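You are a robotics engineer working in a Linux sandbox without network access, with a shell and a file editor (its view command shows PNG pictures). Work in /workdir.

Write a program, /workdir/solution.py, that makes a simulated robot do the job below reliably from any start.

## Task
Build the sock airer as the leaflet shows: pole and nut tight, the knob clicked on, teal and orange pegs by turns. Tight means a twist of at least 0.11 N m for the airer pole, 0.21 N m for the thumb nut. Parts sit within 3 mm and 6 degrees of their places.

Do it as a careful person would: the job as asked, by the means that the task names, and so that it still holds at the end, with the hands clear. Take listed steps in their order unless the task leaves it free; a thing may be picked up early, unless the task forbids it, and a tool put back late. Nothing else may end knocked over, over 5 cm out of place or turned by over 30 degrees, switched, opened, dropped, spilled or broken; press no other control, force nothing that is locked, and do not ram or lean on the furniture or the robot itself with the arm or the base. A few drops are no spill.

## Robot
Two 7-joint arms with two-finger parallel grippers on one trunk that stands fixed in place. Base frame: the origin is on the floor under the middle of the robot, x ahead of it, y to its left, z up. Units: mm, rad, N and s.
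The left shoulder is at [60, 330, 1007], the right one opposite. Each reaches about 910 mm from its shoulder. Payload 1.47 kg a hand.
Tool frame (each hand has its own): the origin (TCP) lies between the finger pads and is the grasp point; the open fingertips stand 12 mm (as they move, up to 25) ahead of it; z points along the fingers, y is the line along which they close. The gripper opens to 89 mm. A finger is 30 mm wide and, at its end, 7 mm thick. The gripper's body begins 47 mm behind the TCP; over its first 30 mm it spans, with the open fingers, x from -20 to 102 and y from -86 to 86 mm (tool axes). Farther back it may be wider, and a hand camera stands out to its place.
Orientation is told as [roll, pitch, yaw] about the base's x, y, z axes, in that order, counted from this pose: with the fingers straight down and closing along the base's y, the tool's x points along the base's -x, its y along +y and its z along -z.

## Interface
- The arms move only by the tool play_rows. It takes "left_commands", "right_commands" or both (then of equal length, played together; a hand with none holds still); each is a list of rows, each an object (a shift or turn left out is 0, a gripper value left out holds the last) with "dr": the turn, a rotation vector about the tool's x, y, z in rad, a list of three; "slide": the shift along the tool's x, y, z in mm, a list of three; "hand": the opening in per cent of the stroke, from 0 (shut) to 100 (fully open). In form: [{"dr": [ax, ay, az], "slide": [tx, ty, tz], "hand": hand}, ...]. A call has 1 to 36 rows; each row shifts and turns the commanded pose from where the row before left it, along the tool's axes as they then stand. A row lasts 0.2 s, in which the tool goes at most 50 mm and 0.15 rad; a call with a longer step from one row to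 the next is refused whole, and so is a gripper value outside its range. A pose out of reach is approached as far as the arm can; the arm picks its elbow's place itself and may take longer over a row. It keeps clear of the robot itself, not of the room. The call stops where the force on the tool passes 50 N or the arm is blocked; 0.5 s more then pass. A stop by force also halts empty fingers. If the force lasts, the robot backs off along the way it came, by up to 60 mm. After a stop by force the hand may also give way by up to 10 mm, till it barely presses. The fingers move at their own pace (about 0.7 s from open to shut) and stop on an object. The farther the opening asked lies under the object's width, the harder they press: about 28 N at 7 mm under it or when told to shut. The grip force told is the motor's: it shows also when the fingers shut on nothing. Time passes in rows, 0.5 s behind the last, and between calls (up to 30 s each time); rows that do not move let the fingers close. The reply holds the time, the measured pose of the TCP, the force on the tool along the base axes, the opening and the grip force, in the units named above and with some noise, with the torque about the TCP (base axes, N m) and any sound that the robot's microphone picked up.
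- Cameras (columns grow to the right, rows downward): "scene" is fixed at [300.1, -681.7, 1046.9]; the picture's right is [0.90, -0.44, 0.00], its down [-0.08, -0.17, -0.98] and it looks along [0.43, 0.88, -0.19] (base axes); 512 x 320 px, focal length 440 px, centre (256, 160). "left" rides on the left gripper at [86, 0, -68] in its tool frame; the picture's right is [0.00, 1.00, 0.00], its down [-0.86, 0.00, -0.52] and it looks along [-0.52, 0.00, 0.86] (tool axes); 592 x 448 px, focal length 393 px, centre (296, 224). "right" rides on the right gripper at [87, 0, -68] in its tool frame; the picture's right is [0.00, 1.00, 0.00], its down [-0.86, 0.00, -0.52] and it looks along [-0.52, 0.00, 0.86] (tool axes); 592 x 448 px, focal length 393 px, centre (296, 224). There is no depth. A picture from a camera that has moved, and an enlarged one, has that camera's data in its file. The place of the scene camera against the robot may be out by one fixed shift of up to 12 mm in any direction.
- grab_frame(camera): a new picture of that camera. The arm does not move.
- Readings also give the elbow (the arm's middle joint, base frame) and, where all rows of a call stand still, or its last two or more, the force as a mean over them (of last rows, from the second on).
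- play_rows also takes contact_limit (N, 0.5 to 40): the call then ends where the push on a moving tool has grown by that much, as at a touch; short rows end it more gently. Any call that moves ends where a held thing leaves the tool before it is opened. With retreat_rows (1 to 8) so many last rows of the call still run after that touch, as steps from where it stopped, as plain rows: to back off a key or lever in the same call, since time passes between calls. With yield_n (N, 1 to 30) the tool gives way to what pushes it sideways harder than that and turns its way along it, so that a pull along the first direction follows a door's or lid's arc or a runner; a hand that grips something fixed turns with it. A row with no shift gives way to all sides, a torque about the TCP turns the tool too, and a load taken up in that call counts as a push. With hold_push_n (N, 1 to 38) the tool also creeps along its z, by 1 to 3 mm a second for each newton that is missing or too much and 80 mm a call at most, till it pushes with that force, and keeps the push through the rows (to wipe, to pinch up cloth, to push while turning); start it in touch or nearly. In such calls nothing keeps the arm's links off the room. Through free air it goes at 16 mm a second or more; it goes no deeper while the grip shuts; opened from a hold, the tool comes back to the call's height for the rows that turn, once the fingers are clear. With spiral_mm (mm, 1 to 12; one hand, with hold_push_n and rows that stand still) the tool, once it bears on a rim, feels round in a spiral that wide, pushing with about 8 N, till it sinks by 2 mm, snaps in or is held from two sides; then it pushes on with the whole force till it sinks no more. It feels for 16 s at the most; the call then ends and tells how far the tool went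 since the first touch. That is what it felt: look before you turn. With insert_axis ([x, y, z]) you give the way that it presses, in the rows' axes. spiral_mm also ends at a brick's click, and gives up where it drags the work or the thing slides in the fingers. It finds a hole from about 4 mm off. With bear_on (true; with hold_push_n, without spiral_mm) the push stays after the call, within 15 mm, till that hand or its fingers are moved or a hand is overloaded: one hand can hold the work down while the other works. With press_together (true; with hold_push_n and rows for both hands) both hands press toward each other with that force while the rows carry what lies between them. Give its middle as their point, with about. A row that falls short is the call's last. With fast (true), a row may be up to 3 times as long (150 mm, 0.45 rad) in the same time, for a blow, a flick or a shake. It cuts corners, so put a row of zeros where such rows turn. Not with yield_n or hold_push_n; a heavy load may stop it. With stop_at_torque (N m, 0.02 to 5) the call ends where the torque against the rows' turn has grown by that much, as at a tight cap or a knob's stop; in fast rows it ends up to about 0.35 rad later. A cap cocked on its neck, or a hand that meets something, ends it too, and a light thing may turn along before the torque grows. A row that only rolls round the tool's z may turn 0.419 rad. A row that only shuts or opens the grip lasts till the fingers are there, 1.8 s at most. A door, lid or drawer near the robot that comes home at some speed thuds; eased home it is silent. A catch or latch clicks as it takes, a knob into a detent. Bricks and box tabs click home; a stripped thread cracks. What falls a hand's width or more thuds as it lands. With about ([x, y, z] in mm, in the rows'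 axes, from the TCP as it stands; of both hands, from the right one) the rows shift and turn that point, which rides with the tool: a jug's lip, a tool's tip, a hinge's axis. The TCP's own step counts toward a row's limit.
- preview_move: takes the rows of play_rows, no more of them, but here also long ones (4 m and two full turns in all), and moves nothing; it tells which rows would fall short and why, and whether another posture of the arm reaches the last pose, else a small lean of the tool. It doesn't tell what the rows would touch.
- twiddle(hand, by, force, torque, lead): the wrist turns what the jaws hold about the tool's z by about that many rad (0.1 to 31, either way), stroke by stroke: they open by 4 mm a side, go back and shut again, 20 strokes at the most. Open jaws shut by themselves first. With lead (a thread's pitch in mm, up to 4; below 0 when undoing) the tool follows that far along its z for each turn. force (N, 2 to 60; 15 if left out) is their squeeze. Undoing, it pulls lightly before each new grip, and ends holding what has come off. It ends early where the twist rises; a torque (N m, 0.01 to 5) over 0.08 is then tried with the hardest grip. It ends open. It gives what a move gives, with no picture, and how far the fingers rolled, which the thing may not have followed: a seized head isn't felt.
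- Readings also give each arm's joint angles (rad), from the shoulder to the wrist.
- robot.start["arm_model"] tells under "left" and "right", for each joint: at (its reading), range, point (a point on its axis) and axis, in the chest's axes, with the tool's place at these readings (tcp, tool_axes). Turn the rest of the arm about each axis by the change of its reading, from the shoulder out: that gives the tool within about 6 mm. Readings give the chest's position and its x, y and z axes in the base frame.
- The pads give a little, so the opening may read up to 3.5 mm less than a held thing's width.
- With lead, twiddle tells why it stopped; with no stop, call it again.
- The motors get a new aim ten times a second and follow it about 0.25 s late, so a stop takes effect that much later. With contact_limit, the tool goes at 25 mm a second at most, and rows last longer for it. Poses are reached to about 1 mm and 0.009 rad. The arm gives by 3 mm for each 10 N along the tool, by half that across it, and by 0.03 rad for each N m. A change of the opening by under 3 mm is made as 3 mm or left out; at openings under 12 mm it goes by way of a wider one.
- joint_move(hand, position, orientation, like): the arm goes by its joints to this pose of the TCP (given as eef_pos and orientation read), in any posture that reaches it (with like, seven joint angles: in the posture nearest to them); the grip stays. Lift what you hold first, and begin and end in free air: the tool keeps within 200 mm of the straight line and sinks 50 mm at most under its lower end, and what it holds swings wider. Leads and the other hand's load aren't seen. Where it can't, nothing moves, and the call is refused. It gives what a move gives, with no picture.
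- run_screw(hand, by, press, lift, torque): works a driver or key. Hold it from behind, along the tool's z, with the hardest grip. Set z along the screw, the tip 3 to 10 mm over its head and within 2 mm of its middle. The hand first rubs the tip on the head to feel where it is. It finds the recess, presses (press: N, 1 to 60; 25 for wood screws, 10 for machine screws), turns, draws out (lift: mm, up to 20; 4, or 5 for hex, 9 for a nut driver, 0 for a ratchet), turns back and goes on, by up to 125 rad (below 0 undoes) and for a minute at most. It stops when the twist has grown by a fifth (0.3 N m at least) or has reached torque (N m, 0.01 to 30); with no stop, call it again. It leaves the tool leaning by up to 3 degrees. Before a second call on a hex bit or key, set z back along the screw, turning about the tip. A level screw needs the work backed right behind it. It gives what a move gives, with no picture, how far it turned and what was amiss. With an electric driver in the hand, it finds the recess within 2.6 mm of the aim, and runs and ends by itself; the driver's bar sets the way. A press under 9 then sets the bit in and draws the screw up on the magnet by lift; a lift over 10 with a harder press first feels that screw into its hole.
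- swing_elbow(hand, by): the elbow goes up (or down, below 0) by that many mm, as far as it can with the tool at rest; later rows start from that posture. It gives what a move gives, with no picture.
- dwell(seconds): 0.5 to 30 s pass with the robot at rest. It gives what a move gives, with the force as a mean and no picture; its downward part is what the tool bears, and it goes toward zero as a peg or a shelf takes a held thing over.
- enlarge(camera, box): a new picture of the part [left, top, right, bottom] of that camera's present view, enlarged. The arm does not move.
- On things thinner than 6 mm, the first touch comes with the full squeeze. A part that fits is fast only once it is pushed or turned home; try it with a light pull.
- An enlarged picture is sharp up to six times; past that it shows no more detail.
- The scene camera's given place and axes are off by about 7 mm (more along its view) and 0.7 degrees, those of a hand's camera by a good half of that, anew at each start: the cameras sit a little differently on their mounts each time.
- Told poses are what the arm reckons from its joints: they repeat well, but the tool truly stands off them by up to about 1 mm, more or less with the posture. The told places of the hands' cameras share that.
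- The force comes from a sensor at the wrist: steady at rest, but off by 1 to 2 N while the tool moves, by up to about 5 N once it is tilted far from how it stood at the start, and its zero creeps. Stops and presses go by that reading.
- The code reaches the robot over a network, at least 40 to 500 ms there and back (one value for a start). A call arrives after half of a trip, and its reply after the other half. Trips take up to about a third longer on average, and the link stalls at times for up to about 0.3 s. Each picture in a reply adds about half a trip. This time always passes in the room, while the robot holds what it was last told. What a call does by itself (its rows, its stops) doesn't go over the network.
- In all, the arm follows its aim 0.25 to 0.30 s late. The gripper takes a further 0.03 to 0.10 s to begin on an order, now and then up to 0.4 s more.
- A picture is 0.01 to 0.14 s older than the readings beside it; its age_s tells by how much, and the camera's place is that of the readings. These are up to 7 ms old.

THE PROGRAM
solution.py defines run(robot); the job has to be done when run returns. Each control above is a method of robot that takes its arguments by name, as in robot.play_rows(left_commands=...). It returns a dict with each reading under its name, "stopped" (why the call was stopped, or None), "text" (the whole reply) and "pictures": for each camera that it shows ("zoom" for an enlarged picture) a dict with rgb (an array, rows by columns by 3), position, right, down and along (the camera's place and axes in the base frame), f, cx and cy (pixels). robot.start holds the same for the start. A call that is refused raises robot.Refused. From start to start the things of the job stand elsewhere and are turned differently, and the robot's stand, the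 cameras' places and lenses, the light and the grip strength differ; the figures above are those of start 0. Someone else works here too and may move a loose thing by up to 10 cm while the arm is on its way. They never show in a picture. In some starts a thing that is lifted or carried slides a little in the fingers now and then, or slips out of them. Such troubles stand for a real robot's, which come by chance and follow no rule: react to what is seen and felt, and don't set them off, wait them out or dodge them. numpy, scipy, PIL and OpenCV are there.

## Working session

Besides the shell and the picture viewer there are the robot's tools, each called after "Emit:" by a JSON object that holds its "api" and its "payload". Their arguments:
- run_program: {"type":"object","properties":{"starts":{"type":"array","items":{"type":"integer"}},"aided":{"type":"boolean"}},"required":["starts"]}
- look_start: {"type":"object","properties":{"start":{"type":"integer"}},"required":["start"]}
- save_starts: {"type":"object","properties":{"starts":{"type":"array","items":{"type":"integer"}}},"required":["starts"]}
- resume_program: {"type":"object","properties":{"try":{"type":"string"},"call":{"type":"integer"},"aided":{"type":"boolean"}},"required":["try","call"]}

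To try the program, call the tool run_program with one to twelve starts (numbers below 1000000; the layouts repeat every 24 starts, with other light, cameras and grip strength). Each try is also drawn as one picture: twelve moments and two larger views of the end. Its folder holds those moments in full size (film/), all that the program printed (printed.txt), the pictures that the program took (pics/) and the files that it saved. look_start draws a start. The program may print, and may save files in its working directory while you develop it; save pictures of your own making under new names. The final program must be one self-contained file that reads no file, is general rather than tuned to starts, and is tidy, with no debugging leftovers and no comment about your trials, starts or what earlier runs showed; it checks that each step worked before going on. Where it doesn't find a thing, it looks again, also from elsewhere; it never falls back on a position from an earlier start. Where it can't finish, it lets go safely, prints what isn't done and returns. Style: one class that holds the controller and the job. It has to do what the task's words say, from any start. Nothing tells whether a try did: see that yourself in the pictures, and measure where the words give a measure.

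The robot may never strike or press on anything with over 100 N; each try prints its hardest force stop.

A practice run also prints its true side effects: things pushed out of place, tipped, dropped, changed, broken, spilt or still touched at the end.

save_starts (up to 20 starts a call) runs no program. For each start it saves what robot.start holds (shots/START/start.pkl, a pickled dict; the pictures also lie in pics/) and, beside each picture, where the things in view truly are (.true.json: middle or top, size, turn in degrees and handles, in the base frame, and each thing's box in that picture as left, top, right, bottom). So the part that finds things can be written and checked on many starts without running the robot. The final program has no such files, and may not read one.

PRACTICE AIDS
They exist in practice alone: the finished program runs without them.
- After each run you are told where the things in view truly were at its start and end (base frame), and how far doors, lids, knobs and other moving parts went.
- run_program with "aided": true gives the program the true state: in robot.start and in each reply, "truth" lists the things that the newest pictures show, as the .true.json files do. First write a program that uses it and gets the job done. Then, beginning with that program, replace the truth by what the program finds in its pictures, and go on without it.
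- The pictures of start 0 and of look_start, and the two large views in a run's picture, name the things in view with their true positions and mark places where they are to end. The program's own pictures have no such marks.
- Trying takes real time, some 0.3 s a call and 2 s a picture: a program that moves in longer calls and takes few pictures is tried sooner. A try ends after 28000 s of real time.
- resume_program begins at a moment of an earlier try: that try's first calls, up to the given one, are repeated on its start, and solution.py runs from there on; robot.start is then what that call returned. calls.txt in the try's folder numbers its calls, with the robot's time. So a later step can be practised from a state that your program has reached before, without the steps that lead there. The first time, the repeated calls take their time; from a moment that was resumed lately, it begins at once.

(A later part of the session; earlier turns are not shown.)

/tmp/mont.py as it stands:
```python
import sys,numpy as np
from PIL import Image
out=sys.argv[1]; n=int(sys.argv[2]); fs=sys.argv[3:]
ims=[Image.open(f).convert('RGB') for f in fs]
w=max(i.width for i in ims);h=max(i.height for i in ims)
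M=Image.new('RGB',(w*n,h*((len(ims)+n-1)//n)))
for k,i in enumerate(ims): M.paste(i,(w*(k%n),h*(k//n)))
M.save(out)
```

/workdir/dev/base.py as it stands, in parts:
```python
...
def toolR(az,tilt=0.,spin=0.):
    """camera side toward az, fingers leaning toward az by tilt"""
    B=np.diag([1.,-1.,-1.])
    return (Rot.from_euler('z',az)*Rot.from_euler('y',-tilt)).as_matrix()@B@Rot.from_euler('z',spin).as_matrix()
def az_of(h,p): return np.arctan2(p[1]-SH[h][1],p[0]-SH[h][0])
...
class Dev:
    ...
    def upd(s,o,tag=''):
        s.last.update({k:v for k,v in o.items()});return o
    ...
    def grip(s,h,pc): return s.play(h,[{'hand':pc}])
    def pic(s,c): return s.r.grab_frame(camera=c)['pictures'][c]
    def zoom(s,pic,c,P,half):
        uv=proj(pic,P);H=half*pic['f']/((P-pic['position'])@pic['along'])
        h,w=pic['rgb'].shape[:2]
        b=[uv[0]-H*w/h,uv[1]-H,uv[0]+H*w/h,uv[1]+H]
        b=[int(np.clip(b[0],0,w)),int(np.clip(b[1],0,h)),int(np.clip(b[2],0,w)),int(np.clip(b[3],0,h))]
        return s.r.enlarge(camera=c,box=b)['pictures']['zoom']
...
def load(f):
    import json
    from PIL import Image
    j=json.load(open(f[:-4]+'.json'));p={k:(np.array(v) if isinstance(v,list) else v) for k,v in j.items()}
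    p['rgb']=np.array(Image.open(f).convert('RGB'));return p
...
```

View /tmp/a.png

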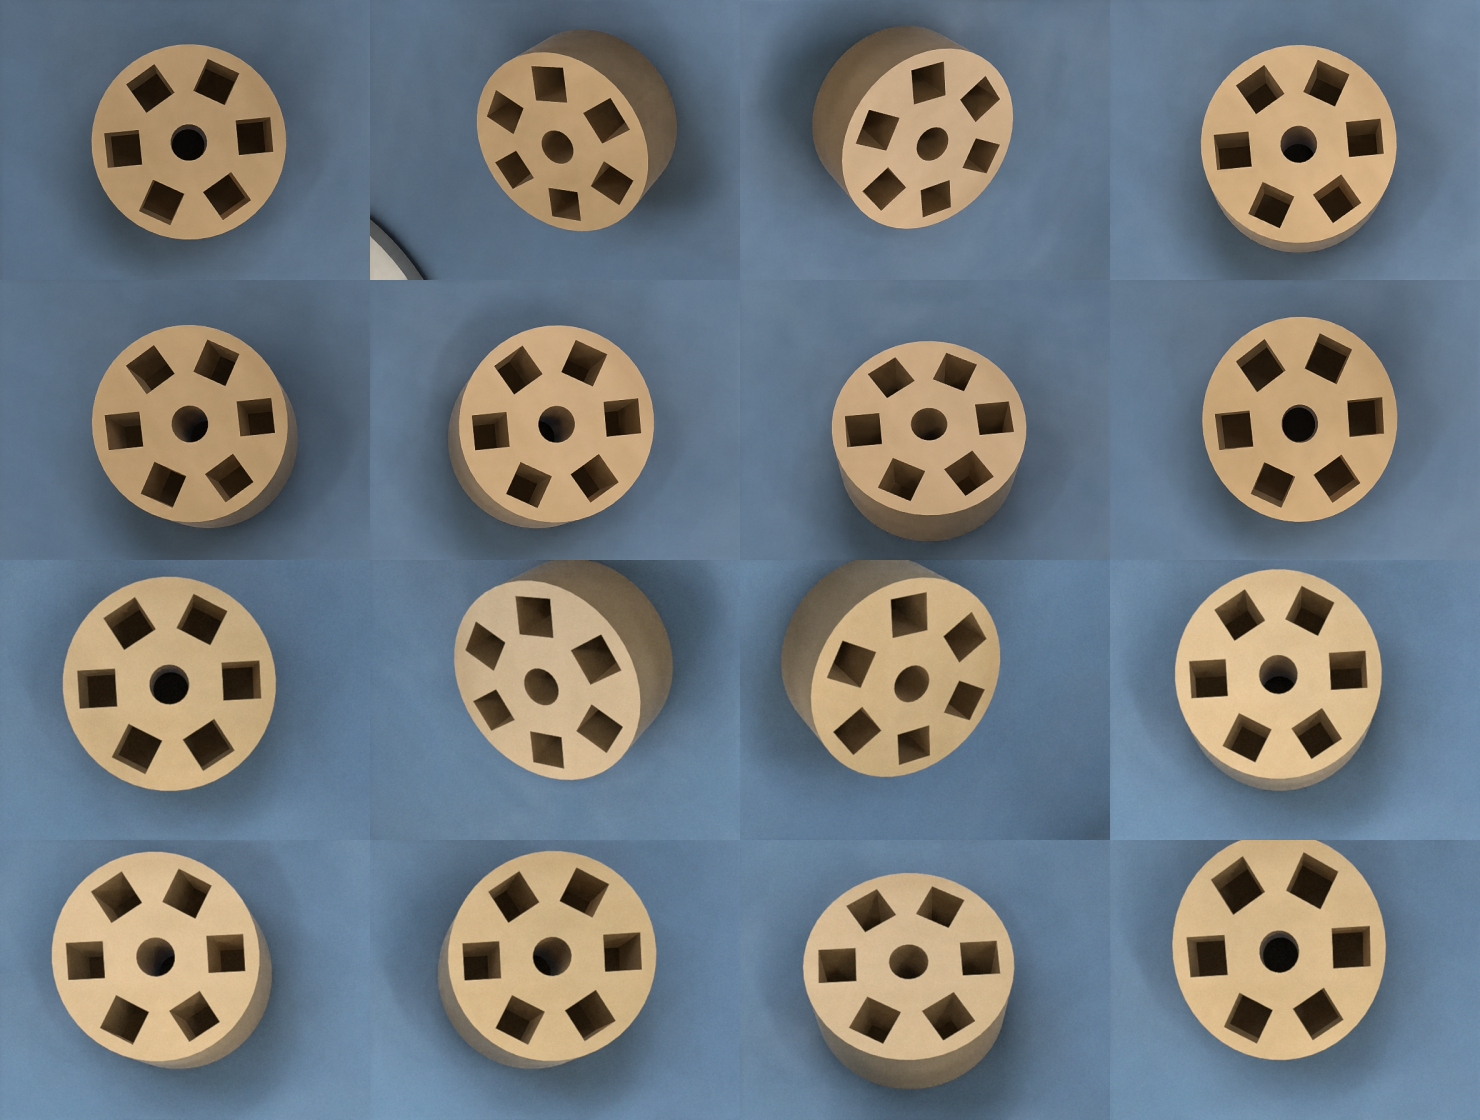

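```bash
cd /workdir; cat > dev/vis0.py <<'E'
import numpy as np, cv2
from types import SimpleNamespace as NS
from scipy.spatial.transform import Rotation as Rot
from scipy.ndimage import gaussian_filter1d
def rot(v): return Rot.from_rotvec(v).as_matrix()
def make_view(pic,mount=np.zeros(6)):
    M=np.array([pic['right'],pic['down'],pic['along']],float).T
    u,_,vt=np.linalg.svd(M);M=u@vt
    img=cv2.GaussianBlur(np.asarray(pic['rgb'],np.float32),(0,0),0.8)
    return NS(img=img,pos=np.asarray(pic['position'],float)+M@mount[:3],axes=M@rot(mount[3:]),f=float(pic['f']),c=np.array([pic['cx'],pic['cy']],float))
def project(v,P):
    q=(np.asarray(P,float)-v.pos)@v.axes
    return v.c+v.f*q[...,:2]/np.maximum(q[...,2:],1e-3)
def sight(v,uv):
    q=(np.asarray(uv,float)-v.c)/v.f
    return np.concatenate([q,np.ones_like(q[...,:1])],-1)@v.axes.T
def on_level(v,uv,z):
    d=sight(v,uv);return v.pos+d*(z-v.pos[2])/d[...,2:]
def sample(img,uv):
    uv=(np.asarray(uv)-0.5).astype(np.float32);s=uv.shape[:-1]
    uv=uv.reshape(-1,s[-1] if len(s)>1 else 1,2)
    return cv2.remap(img,uv[...,0],uv[...,1],cv2.INTER_LINEAR,borderMode=cv2.BORDER_REPLICATE).reshape(s+img.shape[2:])
def find_edges(v,P,T,N,sign,reach):
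    """P points, T tangents, N outward; reach in mm"""
    uv=project(v,P);t=project(v,P+.05*T)-uv;n=np.stack([t[:,1],-t[:,0]],1);n/=np.linalg.norm(n,axis=1,keepdims=True)+1e-12
    n*=np.where(np.sum(n*(project(v,P+.05*N)-uv),1)<0,-1,1)[:,None]
    scale=v.f/np.mean((P-v.pos)@v.axes[:,2])
    r=max(2.5,reach*scale);s=np.arange(-np.ceil(r)-3,np.ceil(r)+3.1,.5)
    side=np.stack([-n[:,1],n[:,0]],1)
    prof=np.mean([sample(v.img,uv[:,None]+side[:,None]*k+n[:,None]*s[None,:,None]) for k in (-1.5,0,1.5)],0)
    g=gaussian_filter1d(prof,1.5,axis=1,order=1)*2
    m=np.linalg.norm(g,axis=2)/np.sqrt(3)
    m=m*np.where(sign[:,None]*g.sum(2)<0,0,1)
    w=m*(np.abs(s)<=r)*(1-.5*(s/r)**2)
    k=np.clip(w.argmax(1),1,len(s)-2);i=np.arange(len(k))
    a,b,c=m[i,k-1],m[i,k],m[i,k+1]
    off=s[k]+.5*np.clip(.5*(a-c)/np.minimum(a-2*b+c,-1e-6),-1,1)
    h,wd=v.img.shape[:2]
    ok=(b>1.5)&(b>=a)&(b>=c)&(uv[:,0]>3)&(uv[:,0]<wd-3)&(uv[:,1]>3)&(uv[:,1]<h-3)
    return NS(uv=uv+n*off[:,None],n=n,ok=ok,scale=scale,strength=b)
def ring(r,z=0.,n=48,sign=0,c=(0,0)):
    a=np.arange(n)*2*np.pi/n;N=np.c_[np.cos(a),np.sin(a),0*a]
    return np.c_[N*r+[c[0],c[1],z],-N[:,1],N[:,0],0*a,N,np.full(n,sign)]
def seg(a,b,N,n,sign=0):
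    a=np.array(a,float);b=np.array(b,float);s=np.linspace(0,1,n)[:,None];T=(b-a)/np.linalg.norm(b-a)
    return np.c_[a+s*(b-a),np.tile(np.r_[T,N,sign],(n,1))]
def moved(S,R,p): return np.c_[S[:,:3]@R.T+p,S[:,3:6]@R.T,S[:,6:9]@R.T,S[:,9]]
def hub_shape(R=30,rb=5.5,rs=20,a=5.4,b=5.4):
    sq=np.vstack([seg((rs+s*a,-b+1.2,0),(rs+s*a,b-1.2,0),(s,0,0),4,1) for s in (1,-1)]+[seg((rs-a+1.2,s*b,0),(rs+a-1.2,s*b,0),(0,s,0),4,1) for s in (1,-1)])
    return np.vstack([ring(R,n=60,sign=0),ring(rb,n=16,sign=1)]+[moved(sq,rot([0,0,k*np.pi/3]),0) for k in range(6)])
def solve(res,x0,scale,it=6):
    x=np.array(x0,float)
    for _ in range(it):
        r=res(x);J=np.stack([(res(x+1e-4*e)-r)/1e-4 for e in np.eye(len(x))],1)
        w=1/(1+(r/scale)**2)
        x-=np.linalg.solve(J.T@(J*w[:,None])+1e-6*np.eye(len(x)),J.T@(w*r))
    return x
def fit(v,S,p,R,free,reaches=(3,1.5,.7,.4)):
    free=np.array(free,bool)
    for reach in reaches:
        W=moved(S,R,p);e=find_edges(v,W[:,:3],W[:,3:6],W[:,6:9],W[:,9],reach)
        def pose(x):
            d=np.zeros(6);d[free]=x;return p+d[:3],rot(d[3:]/30)@R
        def res(x):
            q,Q=pose(x);return (np.sum((project(v,S[:,:3]@Q.T+q)-e.uv)*e.n,1)/e.scale)[e.ok]
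        x=solve(res,np.zeros(free.sum()),reach/4);r=res(x);p,R=pose(x)
    return p,R,e,r
E
cat > /tmp/o.py <<'E'
import sys;sys.path.insert(0,'/workdir/dev')
from vis0 import *
import pickle
np.set_printoptions(precision=3,suppress=True,linewidth=200)
L=pickle.load(open('/workdir/runs/005_start4/cal.pkl','rb'))
S=hub_shape()
for h in L:
  obs=[]
  for r,z,o in L[h]:
    v=make_view(z)
    best=None
    g=v.img;mask=((g[...,0]-g[...,2]>30)&(g[...,0]>140)).astype(np.uint8)
    c=max(cv2.findContours(mask,cv2.RETR_EXTERNAL,cv2.CHAIN_APPROX_NONE)[0],key=cv2.contourArea)[:,0]+.5
    P=on_level(v,c,764);p=(P.max(0)+P.min(0))/2;rad=np.median(np.linalg.norm(P-p,axis=1));p=v.pos+(p-v.pos)*30/rad
    for yaw in np.radians([-112,-92,-72]):
        q,R,e,res=fit(v,S,p,rot([0,0,yaw]),[1]*6)
        sc=np.sum(np.abs(res)<.3)
        if best is None or sc>best[0]:best=(sc,q,R,e,res)
    sc,q,R,e,res=best;print(h,sc,len(S),q,np.degrees(Rot.from_matrix(R).as_euler('xyz')),res.std())
    obs.append((z,e,R))
  yaw0=Rot.from_matrix(obs[0][2]).as_euler('xyz')[2]
  V=[make_view(z) for z,e,R in obs]
  K=[int(round((Rot.from_matrix(R).as_euler('xyz')[2]-yaw0)/(np.pi/3))) for z,e,R in obs]
  def res(x,idx,split=False):
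    Sx=hub_shape(*x[10:15]) if len(x)>10 else S;out=[]
    for i in idx:
        v,(z,e,R),k=V[i],obs[i],K[i]
        w=NS(pos=v.pos+v.axes@x[:3],axes=v.axes@rot(x[3:6]/100),f=v.f,c=v.c)
        out.append((np.sum((project(w,Sx[:,:3]@rot([0,0,yaw0+k*np.pi/3+x[9]/30]).T+x[6:9])-e.uv)*e.n,1)/e.scale)[e.ok])
    return out if split else np.concatenate(out)
  for idx in (range(8),range(6),[0,1,2,3,4],[0,3,4,5,6,7]):
    x=solve(lambda x:res(x,idx),np.r_[np.zeros(6),660,46,764,0,30,5.5,20,5.4,5.4],.5,12)
    print(list(idx),x,np.array([r.std() for r in res(x,range(8),True)]))
E
python3 /tmp/o.py
```

```text
right 107 172 [660.157  45.043 758.729] [  -0.341   -0.391 -112.161] 0.07206487590893851
right 121 172 [659.21   50.416 760.05 ] [   0.112    0.13  -112.254] 0.09903541855867642
right 117 172 [665.197  45.528 761.291] [  -0.179    0.062 -112.137] 0.11312387784314466
right 120 172 [661.079  46.02  756.979] [  -0.052    0.176 -112.101] 0.08039779327917405
right 118 172 [660.214  46.621 757.702] [  -0.117    0.133 -112.123] 0.08989175415691783
right 124 172 [661.393  44.63  757.386] [  -0.14     0.273 -112.111] 0.10288240201793997
right 125 172 [662.218  46.154 758.667] [  -0.072    0.202 -112.082] 0.10371702763941164
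right 113 172 [660.006  44.553 759.174] [  -0.444    0.214 -112.143] 0.09005552645538259
[0, 1, 2, 3, 4, 5, 6, 7] [ -2.16   -1.8    -1.802  -0.172   0.374  -0.042 660.627  46.898 763.919   0.046  29.499   5.49   19.997   5.238   5.235] [0.094 0.051 0.05  0.049 0.063 0.019 0.061 0.114]
[0, 1, 2, 3, 4, 5] [ -1.951   1.948  -8.244  -0.204   0.279  -0.011 657.578  45.048 770.393   0.032  29.511   5.493  20.004   5.235   5.239] [0.025 0.026 0.023 0.028 0.028 0.022 2.076 1.362]
[0, 1, 2, 3, 4] [ -1.872   3.926 -11.32   -0.188   0.231   0.04  656.04   44.081 773.719   0.016  29.492   5.49   19.985   5.239   5.235] [0.028 0.024 0.022 0.018 0.023 0.088 3.182 1.973]
[0, 3, 4, 5, 6, 7] [-10.018  -1.192  -1.706  -0.188   0.409  -0.021 655.954  53.101 763.799   0.041  29.501   5.489  19.989   5.242   5.236] [0.124 7.13  7.407 0.035 0.044 0.024 0.035 0.089]
left 114 172 [665.706  48.538 775.826] [  -0.321   -0.69  -112.188] 0.09426838411785524
left 123 172 [655.82   38.538 773.244] [   0.054   -0.052 -112.194] 0.09912288669320234
left 125 172 [656.944  57.517 769.247] [  -0.032    0.101 -112.17 ] 0.09563182171632677
left 117 172 [667.18   48.136 774.132] [   0.213   -0.04  -112.014] 0.10513333940225582
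left 120 172 [666.917  49.426 775.045] [   0.197   -0.026 -111.902] 0.10637563816953045
left 117 172 [666.024  47.193 774.559] [   0.148    0.071 -112.195] 0.10341541976745024
left 112 172 [661.628  50.553 776.337] [   0.107   -0.025 -112.198] 0.08970416806943202
left 115 172 [668.847  46.961 774.523] [  -0.078   -0.588 -112.119] 0.10924856054321123
[0, 1, 2, 3, 4, 5, 6, 7] [  3.5     2.397  14.717  -0.367   0.309   0.052 660.253  46.41  764.298   0.058  29.483   5.458  19.945   5.229   5.208] [0.078 0.077 0.089 0.075 0.069 0.052 0.11  0.061]
[0, 1, 2, 3, 4, 5] [  3.513  -8.178  31.94   -0.383   0.304   0.086 669.132  42.204 746.419   0.056  29.514   5.462  19.978   5.222   5.208] [0.103 0.062 0.064 0.062 0.036 0.049 5.772 3.585]
[0, 1, 2, 3, 4] [  3.551  -4.882  26.181  -0.453   0.269   0.2   666.276  43.555 752.175   0.022  29.527   5.463  19.988   5.221   5.209] [0.094 0.066 0.07  0.027 0.022 0.153 3.93  2.382]
[0, 3, 4, 5, 6, 7] [ 45.011   1.972  14.578  -0.326   0.413  -0.268 642.972   8.64  764.312   0.158  29.503   5.456  12.923  12.276   5.214] [ 0.064 44.006 34.158  0.049  0.032  0.046  0.054  0.033]
```

```bash
cd /workdir
cat >> dev/base.py <<'E'
class Dev2(Dev):
    def __init__(s,robot):
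        super().__init__(robot);s.cmd={h:s.pose(h) for h in ('left','right')}
    def show(s,h,o,tag=''):
        known=('time_s','left_','right_','chest','left joints','right joints')
        extra=[l for l in o['text'].split('\n') if not l.startswith(known) and not l.startswith('truth')]
        p,R=s.pose(h);c,C=s.cmd[h]
        print(f"{tag} t={o.get('time_s')} {h[0]} p={o.get(h+'_eef_pos')} e={(p-c).round(1).tolist()} {(Rot.from_matrix(R@C.T).as_rotvec()*1000).round().astype(int).tolist()} F={o.get(h+'_contact_force')} T={o.get(h+'_torque')} w={o.get(h+'_grip_width')} g={o.get(h+'_gripper_force')} {extra or ''}")
    def play(s,h,rows,show=True,**k):
        o=s.upd(s.r.play_rows(**{h+'_commands':rows},**k))
        p,R=s.cmd[h]
        for r in rows:
            p=p+R@np.array(r.get('slide',[0,0,0.]));R=R@Rot.from_rotvec(r.get('dr',[0,0,0.])).as_matrix()
        s.cmd[h]=(p,R)
        if show:s.show(h,o)
        if o['stopped'] or 'hold_push_n' in k: s.cmd[h]=(s.pose(h)[0],R)
        return o
    def go(s,h,p,R=None,step=40,hand=None,**k):
        p0,Ra=s.cmd[h]
        rows=s.rows(p0,Ra,np.array(p,float),Ra if R is None else R,step,hand=hand)
        for i in range(0,len(rows),36): o=s.play(h,rows[i:i+36],**k)
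        return o
    def by(s,h,d,**k): return s.go(h,s.cmd[h][0]+np.array(d,float),**k)
    def jm(s,h,p,R,like=None):
        s.cmd[h]=(np.array(p,float),R);return super().jm(h,p,R,like)
    def dwell(s,h,t=.5):
        o=s.upd(s.r.dwell(seconds=t));s.show(h,o,'dwell');return o
    def truth(s,names,c='scene'):
        o=s.r.grab_frame(camera=c)
        for t in o.get('truth',[]):
            if any(n in t['name'] for n in names): print('   TRUE',{k:v for k,v in t.items() if k!='box'})
        return o['pictures'][c]
E
cat > solution.py <<'E'
import sys;sys.path.insert(0,'/workdir/dev')
from base import *
def run(robot):
    d=Dev2(robot);h='right'
    d.go('left',[520,380,1000],toolR(0,.3))
    pole=np.array([817,-192,0.])
    az=az_of(h,pole);R=toolR(az,.8)
    d.go(h,[650,-230,1000],toolR(az,1.3));d.dwell(h)
    r=d.truth(['pole'],h);d.zoom(r,h,pole+[0,0,900],45);d.zoom(r,h,pole+[0,0,790],45)
    d.zoom(r,h,np.array([720,-194,805.]),30)
    d.go(h,pole+[0,0,970],R,hand=45);d.dwell(h);d.dwell(h);d.dwell(h,2)
    r=d.pic(h)
    d.go(h,pole+[0,0,903],R,step=20);d.dwell(h)
    d.grip(h,0)
    r=d.pic(h)
    d.by(h,[0,0,60],step=10);d.dwell(h)
    r=d.truth(['pole'],h);d.zoom(r,h,pole+[0,0,960],25)
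    s=d.truth(['pole']);d.zoom(s,'scene',pole+[0,0,790],50)
    B=np.array([591,199,0.]);R=toolR(az_of(h,B),.8)
    d.go(h,B+[0,0,970],R,step=25);d.dwell(h)
    r=d.truth(['pole','foot'],h)
    s=d.truth(['pole']);d.zoom(s,'scene',B+[0,0,790],50)
E
```

```text
(no output)
```

Emit:
{"api": "resume_program", "payload": {"try": "005_start4", "call": 80, "aided": true}}

```text
start 4: the program ran to its end; ended at 133 s after 27 calls; force stops 0; side effects: airer pole is still touched; picture: runs/006_start4/film.png
truly, at the start (base frame, mm): airer foot middle [714.0, 235.0, 756.0], turned -98.0 degrees; bearing bush middle [824.0, -127.0, 753.0], turned -96.0 degrees; airer hub middle [660.0, 46.0, 752.0], turned -112.0 degrees; airer arm middle [574.0, 493.0, 762.0], turned -95.0 degrees; dolly peg middle [644.0, -147.0, 781.0], turned -58.0 degrees; airer arm middle [616.0, 489.0, 762.0], turned -95.0 degrees; dolly peg middle [665.0, -181.0, 781.0], turned -58.0 degrees; airer arm middle [657.0, 485.0, 762.0], turned -95.0 degrees; dolly peg middle [686.0, -215.0, 781.0], turned -58.0 degrees; airer arm middle [699.0, 481.0, 762.0], turned -95.0 degrees; dolly peg middle [678.0, -126.0, 781.0], turned -58.0 degrees; airer arm middle [741.0, 478.0, 762.0], turned -95.0 degrees; dolly peg middle [699.0, -160.0, 781.0], turned -58.0 degrees; airer arm middle [783.0, 474.0, 762.0], turned -95.0 degrees; dolly peg middle [720.0, -194.0, 781.0], turned -58.0 degrees; clamp disc middle [831.0, -62.0, 753.0], turned -96.0 degrees
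truly, at the end (base frame, mm): airer foot middle [591.0, 199.0, 756.0], turned -98.0 degrees; bearing bush middle [824.0, -127.0, 753.0], turned -96.0 degrees; airer hub middle [660.0, 46.0, 752.0], turned -112.0 degrees; airer arm middle [574.0, 493.0, 762.0], turned -95.0 degrees; dolly peg middle [644.0, -147.0, 781.0], turned -58.0 degrees; airer arm middle [616.0, 489.0, 762.0], turned -95.0 degrees; airer arm middle [657.0, 485.0, 762.0], turned -95.0 degrees; airer arm middle [699.0, 481.0, 762.0], turned -95.0 degrees; dolly peg middle [678.0, -126.0, 781.0], turned -58.0 degrees; airer arm middle [741.0, 478.0, 762.0], turned -95.0 degrees; dolly peg middle [699.0, -160.0, 781.0], turned -58.0 degrees; airer arm middle [783.0, 474.0, 762.0], turned -95.0 degrees; dolly peg middle [720.0, -194.0, 781.0], turned -58.0 degrees; clamp disc middle [831.0, -62.0, 753.0], turned -96.0 degrees; airer pole middle [591.0, 198.0, 907.0], turned -62.0 degrees; thumb nut middle [549.0, 30.0, 747.0], turned -112.0 degrees
 t=104.3 l p=[518.7, 380.5, 1000.0] e=[-1.3, 0.5, 0.0] [3, 3, -3] F=[0.4, -0.3, 0.1] T=[0.06, 0.08, 0.01] w=44.4 g=0.0 
 t=107.9 r p=[650.2, -230.4, 999.8] e=[0.2, -0.4, -0.2] [0, 0, 5] F=[-0.4, -0.2, 0.4] T=[-0.01, 0.04, 0.02] w=88.8 g=0.0 
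dwell t=109.1 r p=[650.1, -230.0, 999.4] e=[0.1, 0.0, -0.6] [0, 0, 5] F=[-0.3, 0.0, 0.3] T=[-0.01, 0.03, 0.0] w=88.8 g=0.1 
 t=112.3 r p=[816.7, -192.2, 969.8] e=[-0.3, -0.2, -0.2] [0, 1, 1] F=[0.0, -0.4, 0.0] T=[0.03, 0.01, 0.05] w=40.0 g=0.1 
dwell t=113.5 r p=[816.8, -192.4, 969.5] e=[-0.2, -0.4, -0.5] [0, -1, -1] F=[0.1, 0.0, 0.2] T=[-0.02, 0.03, 0.01] w=40.0 g=0.2 
dwell t=114.7 r p=[816.8, -192.3, 969.6] e=[-0.2, -0.3, -0.4] [0, -1, -1] F=[0.0, -0.1, 0.3] T=[-0.01, 0.03, 0.01] w=40.0 g=0.0 
dwell t=117.4 r p=[816.9, -192.3, 969.6] e=[-0.1, -0.3, -0.4] [0, -1, -1] F=[0.0, 0.0, 0.3] T=[-0.01, 0.03, 0.01] w=40.0 g=0.1 
 t=119.3 r p=[816.9, -191.9, 902.7] e=[-0.1, 0.1, -0.3] [0, -1, -1] F=[-0.1, -0.1, 0.6] T=[0.0, 0.04, 0.02] w=40.0 g=0.1 
dwell t=120.5 r p=[816.9, -191.9, 902.9] e=[-0.1, 0.1, -0.1] [1, -1, 0] F=[-0.1, -0.1, 0.4] T=[0.0, 0.03, 0.03] w=40.0 g=0.0 
 t=121.8 r p=[816.8, -191.8, 902.8] e=[-0.2, 0.2, -0.2] [0, -1, 1] F=[-0.1, 0.0, 0.4] T=[-0.03, 0.03, 0.01] w=9.6 g=28.0 
 t=124.1 r p=[817.2, -191.6, 963.6] e=[0.2, 0.4, 0.6] [1, -1, 0] F=[-0.4, 0.3, -1.1] T=[-0.04, -0.04, -0.02] w=9.6 g=27.8 
dwell t=125.3 r p=[817.2, -191.8, 962.8] e=[0.2, 0.2, -0.2] [1, -1, 0] F=[-0.3, 0.2, -1.1] T=[-0.03, -0.04, -0.02] w=9.6 g=27.7 
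 t=131.2 r p=[591.2, 198.6, 969.3] e=[0.2, -0.4, -0.7] [-6, -3, 1] F=[0.2, -0.4, -1.1] T=[0.03, 0.0, 0.02] w=9.6 g=27.6 
dwell t=132.4 r p=[590.7, 198.9, 969.5] e=[-0.3, -0.1, -0.5] [-6, -3, 1] F=[-0.2, 0.0, -1.0] T=[-0.02, -0.02, -0.02] w=9.6 g=27.7 
   TRUE {'name': 'airer foot', 'centre': [591.0, 199.0, 756.0], 'size': [140.0, 136.0, 32.0], 'yaw': -98.0, 'tilt': 0, 'foot_top_z': [740.0, 772.0]}
   TRUE {'name': 'airer pole', 'centre': [591.0, 198.0, 907.0], 'size': [18.0, 18.0, 186.0], 'yaw': -62.0, 'tilt': 0, 'foot_top_z': [814.0, 1000.0]}
```

```bash
cd /workdir; cat runs/006_start4/calls.txt | tail -30 | tr '\n' ';'; python3 /tmp/mont.py /tmp/a.png 3 $(ls runs/006_start4/pics/*.png | grep -v 000_ | grep -v scene | grep -v left| tail -n 12); ls runs/006_start4/pics/*.png | xargs -n1 basename | tr '\n' ' '; python3 -c "
from PIL import Image
i=Image.open('/tmp/a.png');i.resize((i.width*3//4,i.height*3//4),Image.LANCZOS).save('/tmp/a.png')"
```

```text
78 99.0 s play_rows;79 100.4 s play_rows;80 102.2 s play_rows;81 104.3 s play_rows;82 107.9 s play_rows;83 109.1 s dwell;84 109.3 s grab_frame;85 109.6 s enlarge;86 110.0 s enlarge;87 110.3 s enlarge;88 112.3 s play_rows;89 113.5 s dwell;90 114.7 s dwell;91 117.4 s dwell;92 117.6 s grab_frame;93 119.3 s play_rows;94 120.5 s dwell;95 121.8 s play_rows;96 122.0 s grab_frame;97 124.1 s play_rows;98 125.3 s dwell;99 125.6 s grab_frame;100 125.9 s enlarge;101 126.2 s grab_frame;102 126.5 s enlarge;103 131.2 s play_rows;104 132.4 s dwell;105 132.6 s grab_frame;106 132.9 s grab_frame;107 133.2 s enlarge;101_right.png 102_zoom.png 103_zoom.png 105_zoom.png 111_right.png 115_right.png 119_right.png 120_zoom.png 121_scene.png 122_zoom.png 125_right.png 126_scene.png 127_zoom.png 
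```

View /tmp/a.png

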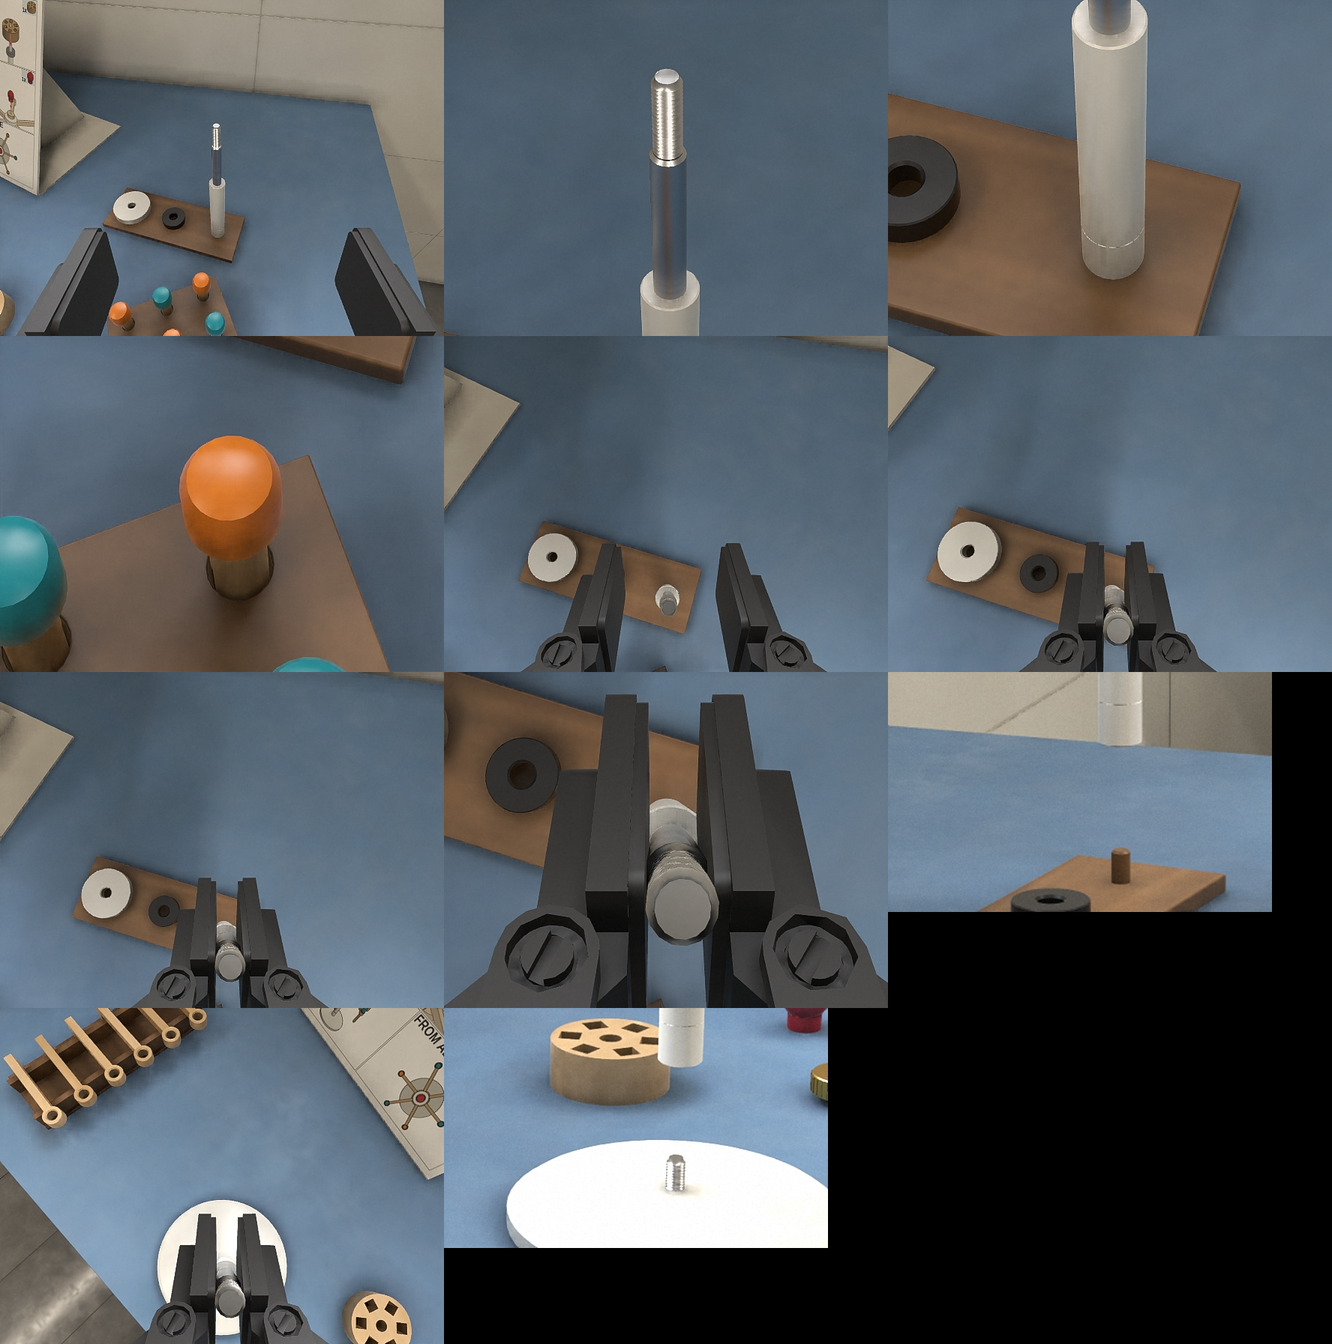

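```bash
cd /workdir
cat > solution.py <<'E'
import sys;sys.path.insert(0,'/workdir/dev')
from base import *
def run(robot):
    d=Dev2(robot);h='right'
    B=np.array([591,199,0.])
    d.by(h,[.3,.6,-37],step=20)
    s=d.truth(['pole']);d.zoom(s,'scene',B+[0,0,775],25)
    for i in range(4):
        o=d.by(h,[0,0,-4],step=1,contact_limit=3)
        if o['stopped']:break
    d.dwell(h)
    s=d.truth(['pole']);d.zoom(s,'scene',B+[0,0,775],25)
    ax=(d.cmd[h][1].T@[0,0,-1.]).tolist()
    d.play(h,[{}]*8,hold_push_n=8,insert_axis=ax,spiral_mm=3)
    s=d.truth(['pole']);d.zoom(s,'scene',B+[0,0,775],25)
    d.by(h,[0,0,1.5]);d.dwell(h)
    d.grip(h,40)
    d.dwell(h)
    s=d.truth(['pole']);d.zoom(s,'scene',B+[0,0,775],25)
    R=d.cmd[h][1]
    d.by(h,-R[:,2]*80);d.go(h,[520,-100,1050])
    h='left';R=toolR(az_of(h,B),0)
    d.go(h,B+[0,0,1000],R)
    s=d.truth(['pole'],h)
    d.go(h,B+[0,0,930],R,step=20)
    for i in range(4):
        o=d.upd(robot.twiddle(hand=h,by=25,force=20,torque=.16,lead=1.25));d.show(h,o,'twiddle')
        s=d.truth(['pole','foot']);d.zoom(s,'scene',B+[0,0,775],25)
        if o['stopped']:break
E
```

```text
(no output)
```

Emit:
{"api": "resume_program", "payload": {"try": "006_start4", "call": 104, "aided": true}}

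```text
start 4: the program ran to its end; ended at 274 s after 30 calls; force stops 0; side effects: none; picture: runs/007_start4/film.png
truly, at the start (base frame, mm): airer foot middle [714.0, 235.0, 756.0], turned -98.0 degrees; bearing bush middle [824.0, -127.0, 753.0], turned -96.0 degrees; airer hub middle [660.0, 46.0, 752.0], turned -112.0 degrees; airer arm middle [574.0, 493.0, 762.0], turned -95.0 degrees; dolly peg middle [644.0, -147.0, 781.0], turned -58.0 degrees; airer arm middle [616.0, 489.0, 762.0], turned -95.0 degrees; dolly peg middle [665.0, -181.0, 781.0], turned -58.0 degrees; airer arm middle [657.0, 485.0, 762.0], turned -95.0 degrees; dolly peg middle [686.0, -215.0, 781.0], turned -58.0 degrees; airer arm middle [699.0, 481.0, 762.0], turned -95.0 degrees; dolly peg middle [678.0, -126.0, 781.0], turned -58.0 degrees; airer arm middle [741.0, 478.0, 762.0], turned -95.0 degrees; dolly peg middle [699.0, -160.0, 781.0], turned -58.0 degrees; airer arm middle [783.0, 474.0, 762.0], turned -95.0 degrees; dolly peg middle [720.0, -194.0, 781.0], turned -58.0 degrees; clamp disc middle [831.0, -62.0, 753.0], turned -96.0 degrees
truly, at the end (base frame, mm): airer foot middle [591.0, 197.0, 756.0], turned -99.0 degrees; bearing bush middle [824.0, -127.0, 753.0], turned -96.0 degrees; airer hub middle [660.0, 46.0, 752.0], turned -112.0 degrees; airer arm middle [574.0, 493.0, 762.0], turned -95.0 degrees; dolly peg middle [644.0, -147.0, 781.0], turned -58.0 degrees; airer arm middle [616.0, 489.0, 762.0], turned -95.0 degrees; dolly peg middle [665.0, -181.0, 781.0], turned -58.0 degrees; airer arm middle [657.0, 485.0, 762.0], turned -95.0 degrees; dolly peg middle [686.0, -215.0, 781.0], turned -58.0 degrees; airer arm middle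 [699.0, 481.0, 762.0], turned -95.0 degrees; dolly peg middle [678.0, -126.0, 781.0], turned -58.0 degrees; airer arm middle [741.0, 478.0, 762.0], turned -95.0 degrees; dolly peg middle [699.0, -160.0, 781.0], turned -58.0 degrees; airer arm middle [783.0, 474.0, 762.0], turned -95.0 degrees; dolly peg middle [720.0, -194.0, 781.0], turned -58.0 degrees; clamp disc middle [831.0, -62.0, 753.0], turned -96.0 degrees
t since the first touch: [-2.9, -1.7, 0.8]']
   TRUE {'name': 'airer pole', 'centre': [589.0, 198.0, 855.0], 'size': [18.0, 18.0, 186.0], 'yaw': -61.0, 'tilt': 1, 'foot_top_z': [762.0, 948.0]}
 t=161.6 r p=[587.8, 197.2, 917.6] e=[-0.2, -0.5, -1.4] [25, -34, 12] F=[7.7, 0.2, 6.1] T=[0.0, -0.13, -0.01] w=9.6 g=28.5 
dwell t=162.7 r p=[587.8, 197.2, 917.6] e=[-0.2, -0.5, -1.4] [25, -34, 12] F=[7.8, 0.2, 5.9] T=[0.02, -0.17, -0.01] w=9.6 g=28.1 
 t=164.8 r p=[589.1, 196.5, 916.8] e=[1.1, -1.2, -2.2] [29, -29, 11] F=[-0.3, -0.2, 0.0] T=[0.03, -0.04, -0.01] w=35.6 g=0.0 
dwell t=166.1 r p=[589.2, 196.6, 917.3] e=[1.2, -1.1, -1.7] [29, -29, 11] F=[-0.3, -0.3, 0.2] T=[0.03, -0.02, -0.01] w=35.6 g=0.1 
   TRUE {'name': 'airer pole', 'centre': [591.0, 197.0, 855.0], 'size': [18.0, 18.0, 186.0], 'yaw': -61.0, 'tilt': 0, 'foot_top_z': [762.0, 947.0]}
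 t=168.0 r p=[539.3, 157.5, 962.4] e=[-7.9, 0.0, -12.4] [13, -14, 18] F=[-0.5, -0.2, 0.3] T=[0.01, -0.03, -0.03] w=35.6 g=0.0 
 t=170.2 r p=[515.2, -102.6, 1034.1] e=[-4.8, -2.6, -15.9] [13, -14, 20] F=[-0.4, -0.8, 0.2] T=[0.07, -0.02, 0.01] w=35.6 g=0.0 
 t=172.7 l p=[591.0, 199.8, 1000.0] e=[-0.0, 0.8, 0.0] [-2, 0, 3] F=[-0.3, 0.0, -0.2] T=[0.0, -0.03, -0.01] w=44.4 g=0.0 
   TRUE {'name': 'airer pole', 'centre': [591.0, 197.0, 855.0], 'size': [18.0, 18.0, 186.0], 'yaw': -61.0, 'tilt': 0, 'foot_top_z': [762.0, 947.0]}
 t=175.4 l p=[590.7, 198.4, 929.8] e=[-0.3, -0.6, -0.2] [-2, 0, 3] F=[-0.1, -0.4, -0.5] T=[0.05, 0.0, -0.01] w=44.4 g=0.0 
twiddle t=234.9 l p=[591.1, 197.0, 926.8] e=[0.1, -2.0, -3.2] [3, 0, -2630] F=[0.1, 0.1, -0.3] T=[-0.02, 0.02, -0.02] w=16.0 g=0.1 ['fingers rolled: 18.326', 'strokes: 7']
   TRUE {'name': 'airer foot', 'centre': [591.0, 197.0, 756.0], 'size': [140.0, 136.0, 32.0], 'yaw': -99.0, 'tilt': 0, 'foot_top_z': [740.0, 772.0]}
   TRUE {'name': 'airer pole', 'centre': [591.0, 197.0, 851.0], 'size': [18.0, 18.0, 186.0], 'yaw': -32.0, 'tilt': 0, 'foot_top_z': [758.0, 944.0]}
twiddle t=273.7 l p=[591.0, 197.0, 926.4] e=[-0.0, -2.0, -3.6] [0, 0, -1771] F=[0.0, 0.0, 0.1] T=[0.0, 0.01, -0.01] w=17.2 g=0.1 ['fingers rolled: 4.852', 'strokes: 4', 'stopped: the twist at the wrist rose to the torque asked for']
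   TRUE {'name': 'airer foot', 'centre': [591.0, 197.0, 756.0], 'size': [140.0, 136.0, 32.0], 'yaw': -99.0, 'tilt': 0, 'foot_top_z': [740.0, 772.0]}
   TRUE {'name': 'airer pole', 'centre': [591.0, 197.0, 851.0], 'size': [18.0, 18.0, 186.0], 'yaw': -53.0, 'tilt': 0, 'foot_top_z': [758.0, 944.0]}
```

```bash
cd /workdir; head -12 runs/007_start4/printed.txt; python3 /tmp/mont.py /tmp/a.png 3 $(ls runs/007_start4/pics/*zoom.png | tail -n 6)
```

```text
 t=133.5 r p=[591.1, 199.2, 931.9] e=[0.4, -0.4, -0.6] [0, 0, 0] F=[0.0, 0.0, -0.9] T=[-0.02, 0.01, 0.0] w=9.6 g=27.8 
   TRUE {'name': 'airer pole', 'centre': [591.0, 199.0, 870.0], 'size': [18.0, 18.0, 186.0], 'yaw': -62.0, 'tilt': 0, 'foot_top_z': [777.0, 963.0]}
 t=135.7 r p=[591.3, 199.8, 928.6] e=[0.6, 0.2, 0.1] [1, 1, 1] F=[-0.3, -0.1, -0.8] T=[-0.01, -0.01, -0.01] w=9.6 g=28.1 
 t=137.3 r p=[591.2, 200.0, 924.7] e=[0.5, 0.4, 0.2] [1, 1, 1] F=[-0.3, -0.1, -0.8] T=[-0.02, 0.02, 0.01] w=9.6 g=27.7 
 t=138.8 r p=[591.6, 200.3, 920.8] e=[0.9, 0.7, 0.3] [1, 1, 1] F=[-0.3, -0.2, -0.9] T=[-0.02, 0.02, 0.01] w=9.6 g=27.5 
 t=140.7 r p=[590.7, 199.6, 916.7] e=[0.0, -0.0, 0.2] [4, 0, 0] F=[-1.8, -2.3, -0.4] T=[0.12, -0.03, -0.03] w=9.6 g=28.0 ["stopped in row 4 (right hand): the force on the tool changed by as much as was asked; the commanded pose now lies on the row's line, as far along as the tool got"]
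dwell t=141.9 r p=[590.7, 199.6, 916.7] e=[0.0, 0.0, 0.0] [4, 0, 0] F=[-1.7, -2.2, -0.5] T=[0.11, -0.03, -0.04] w=9.6 g=28.2 
   TRUE {'name': 'airer pole', 'centre': [591.0, 199.0, 855.0], 'size': [18.0, 18.0, 186.0], 'yaw': -62.0, 'tilt': 0, 'foot_top_z': [762.0, 947.0]}
 t=160.0 r p=[588.0, 197.7, 917.5] e=[-2.7, -1.9, 0.8] [23, -34, 10] F=[8.4, 0.5, 6.4] T=[0.07, -0.22, 0.01] w=9.6 g=28.0 ['the right tool went since the first touch: [-2.9, -1.7, 0.8]']
   TRUE {'name': 'airer pole', 'centre': [589.0, 198.0, 855.0], 'size': [18.0, 18.0, 186.0], 'yaw': -61.0, 'tilt': 1, 'foot_top_z': [762.0, 948.0]}
 t=161.6 r p=[587.8, 197.2, 917.6] e=[-0.2, -0.5, -1.4] [25, -34, 12] F=[7.7, 0.2, 6.1] T=[0.0, -0.13, -0.01] w=9.6 g=28.5 
dwell t=162.7 r p=[587.8, 197.2, 917.6] e=[-0.2, -0.5, -1.4] [25, -34, 12] F=[7.8, 0.2, 5.9] T=[0.02, -0.17, -0.01] w=9.6 g=28.1 
```

View /tmp/a.png

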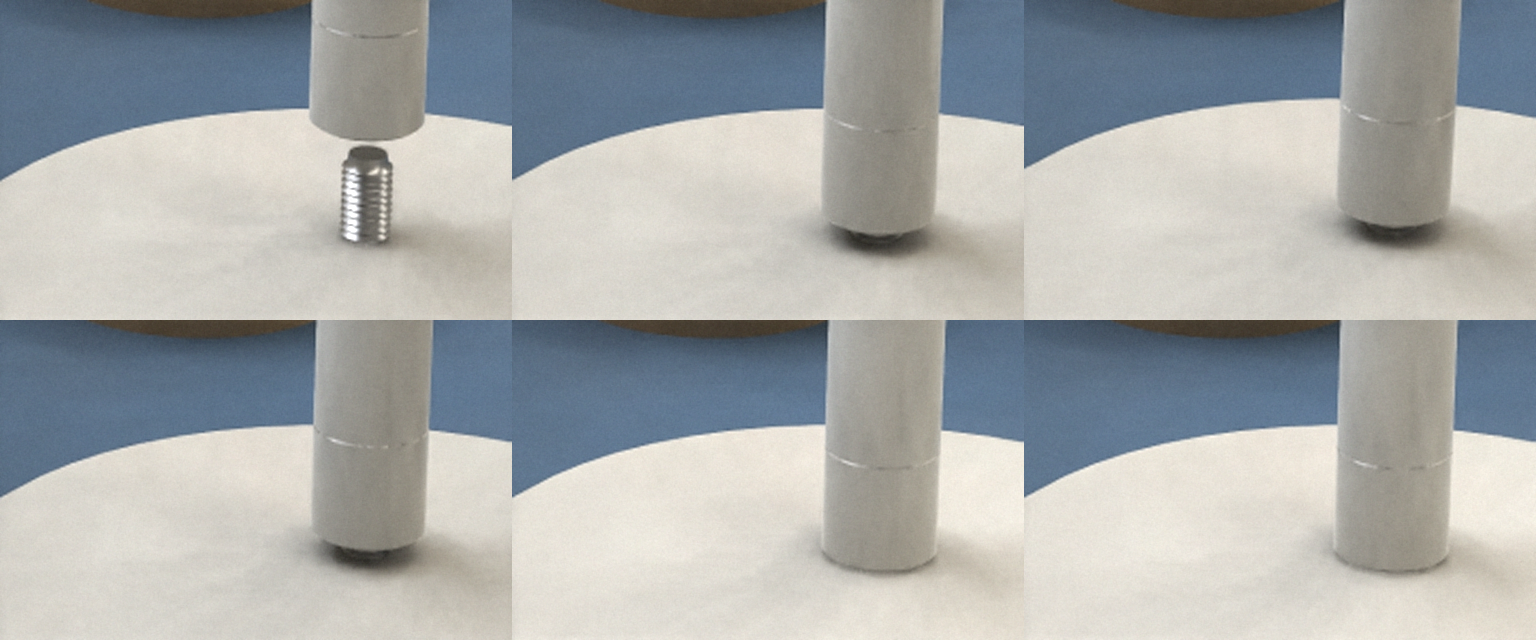

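```bash
cd /workdir
sed -i "s/if o\['stopped'\] or 'hold_push_n' in k: s.cmd\[h\]=(s.pose(h)\[0\],R)/if o['stopped']: s.cmd[h]=(s.pose(h)[0],R)\n        if 'hold_push_n' in k: s.cmd[h]=s.pose(h)/" dev/base.py
tail -2 runs/007_start4/calls.txt
cat > solution.py <<'E'
import sys;sys.path.insert(0,'/workdir/dev')
from base import *
def run(robot):
    d=Dev2(robot);h='left'
    B=np.array([591,197,0.])
    d.by(h,[0,0,70]);d.go(h,d.cmd[h][0],toolR(az_of(h,B),0))
    d.go(h,[500,400,1000],toolR(0,.5))
    # arm views
    d.go(h,[520,490,830],toolR(0,1.3));r=d.truth(['xx'],h);d.zoom(r,h,np.array([574,493,762.]),48)
    d.go(h,[560,490,830],toolR(0,.54));r=d.truth(['xx'],h);d.zoom(r,h,np.array([574,493,777.]),48)
    d.go(h,[560,450,1000],toolR(0,.54))
    h='right'
    d.go(h,[480,-130,1000],toolR(.4,.8),hand=100)
    d.go(h,[490,-90,830],toolR(.7,1.2));r=d.truth(['nut','knob'],h)
    d.zoom(r,h,np.array([549,30,747.]),25);d.zoom(r,h,np.array([585,-75,755.]),40)
    d.go(h,[520,-100,1000],toolR(.4,.8))
    bush=np.array([824,-127,0.]);az=az_of(h,bush);R=toolR(az,.8);u=np.array([np.cos(az),np.sin(az),0])
    d.go(h,bush+[0,0,900]-u*6,R,hand=52)
    d.go(h,bush+[0,0,785]-u*6,R)
    d.pic(h)
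    d.by(h,[0,0,-20],step=1,contact_limit=3);d.dwell(h)
    d.by(h,[0,0,2]);d.grip(h,0)
    d.by(h,[0,0,60],step=15)
    r=d.truth(['bush'],h);d.zoom(r,h,d.cmd[h][0]+[0,0,-20],25)
    d.by(h,[0,0,150]);p=d.cmd[h][0]
    az=az_of(h,B);R=toolR(az,.8);u=np.array([np.cos(az),np.sin(az),0])
    d.go(h,B-u*46+[0,0,p[2]],R);d.dwell(h)
    r=d.truth(['bush','pole'],h);d.zoom(r,h,B+[0,0,944],20)
    d.go(h,B-u*6+[0,0,980],R);d.dwell(h)
    r=d.truth(['bush','pole'],h);d.zoom(r,h,B+[0,0,955],25)
    for i in range(4):
        o=d.by(h,[0,0,-30],step=1.5,contact_limit=4)
        if o['stopped']:break
    s=d.truth(['bush','pole']);d.zoom(s,'scene',B+[0,0,930],90)
E
```

```text
133 273.9 s grab_frame
134 274.2 s enlarge
```

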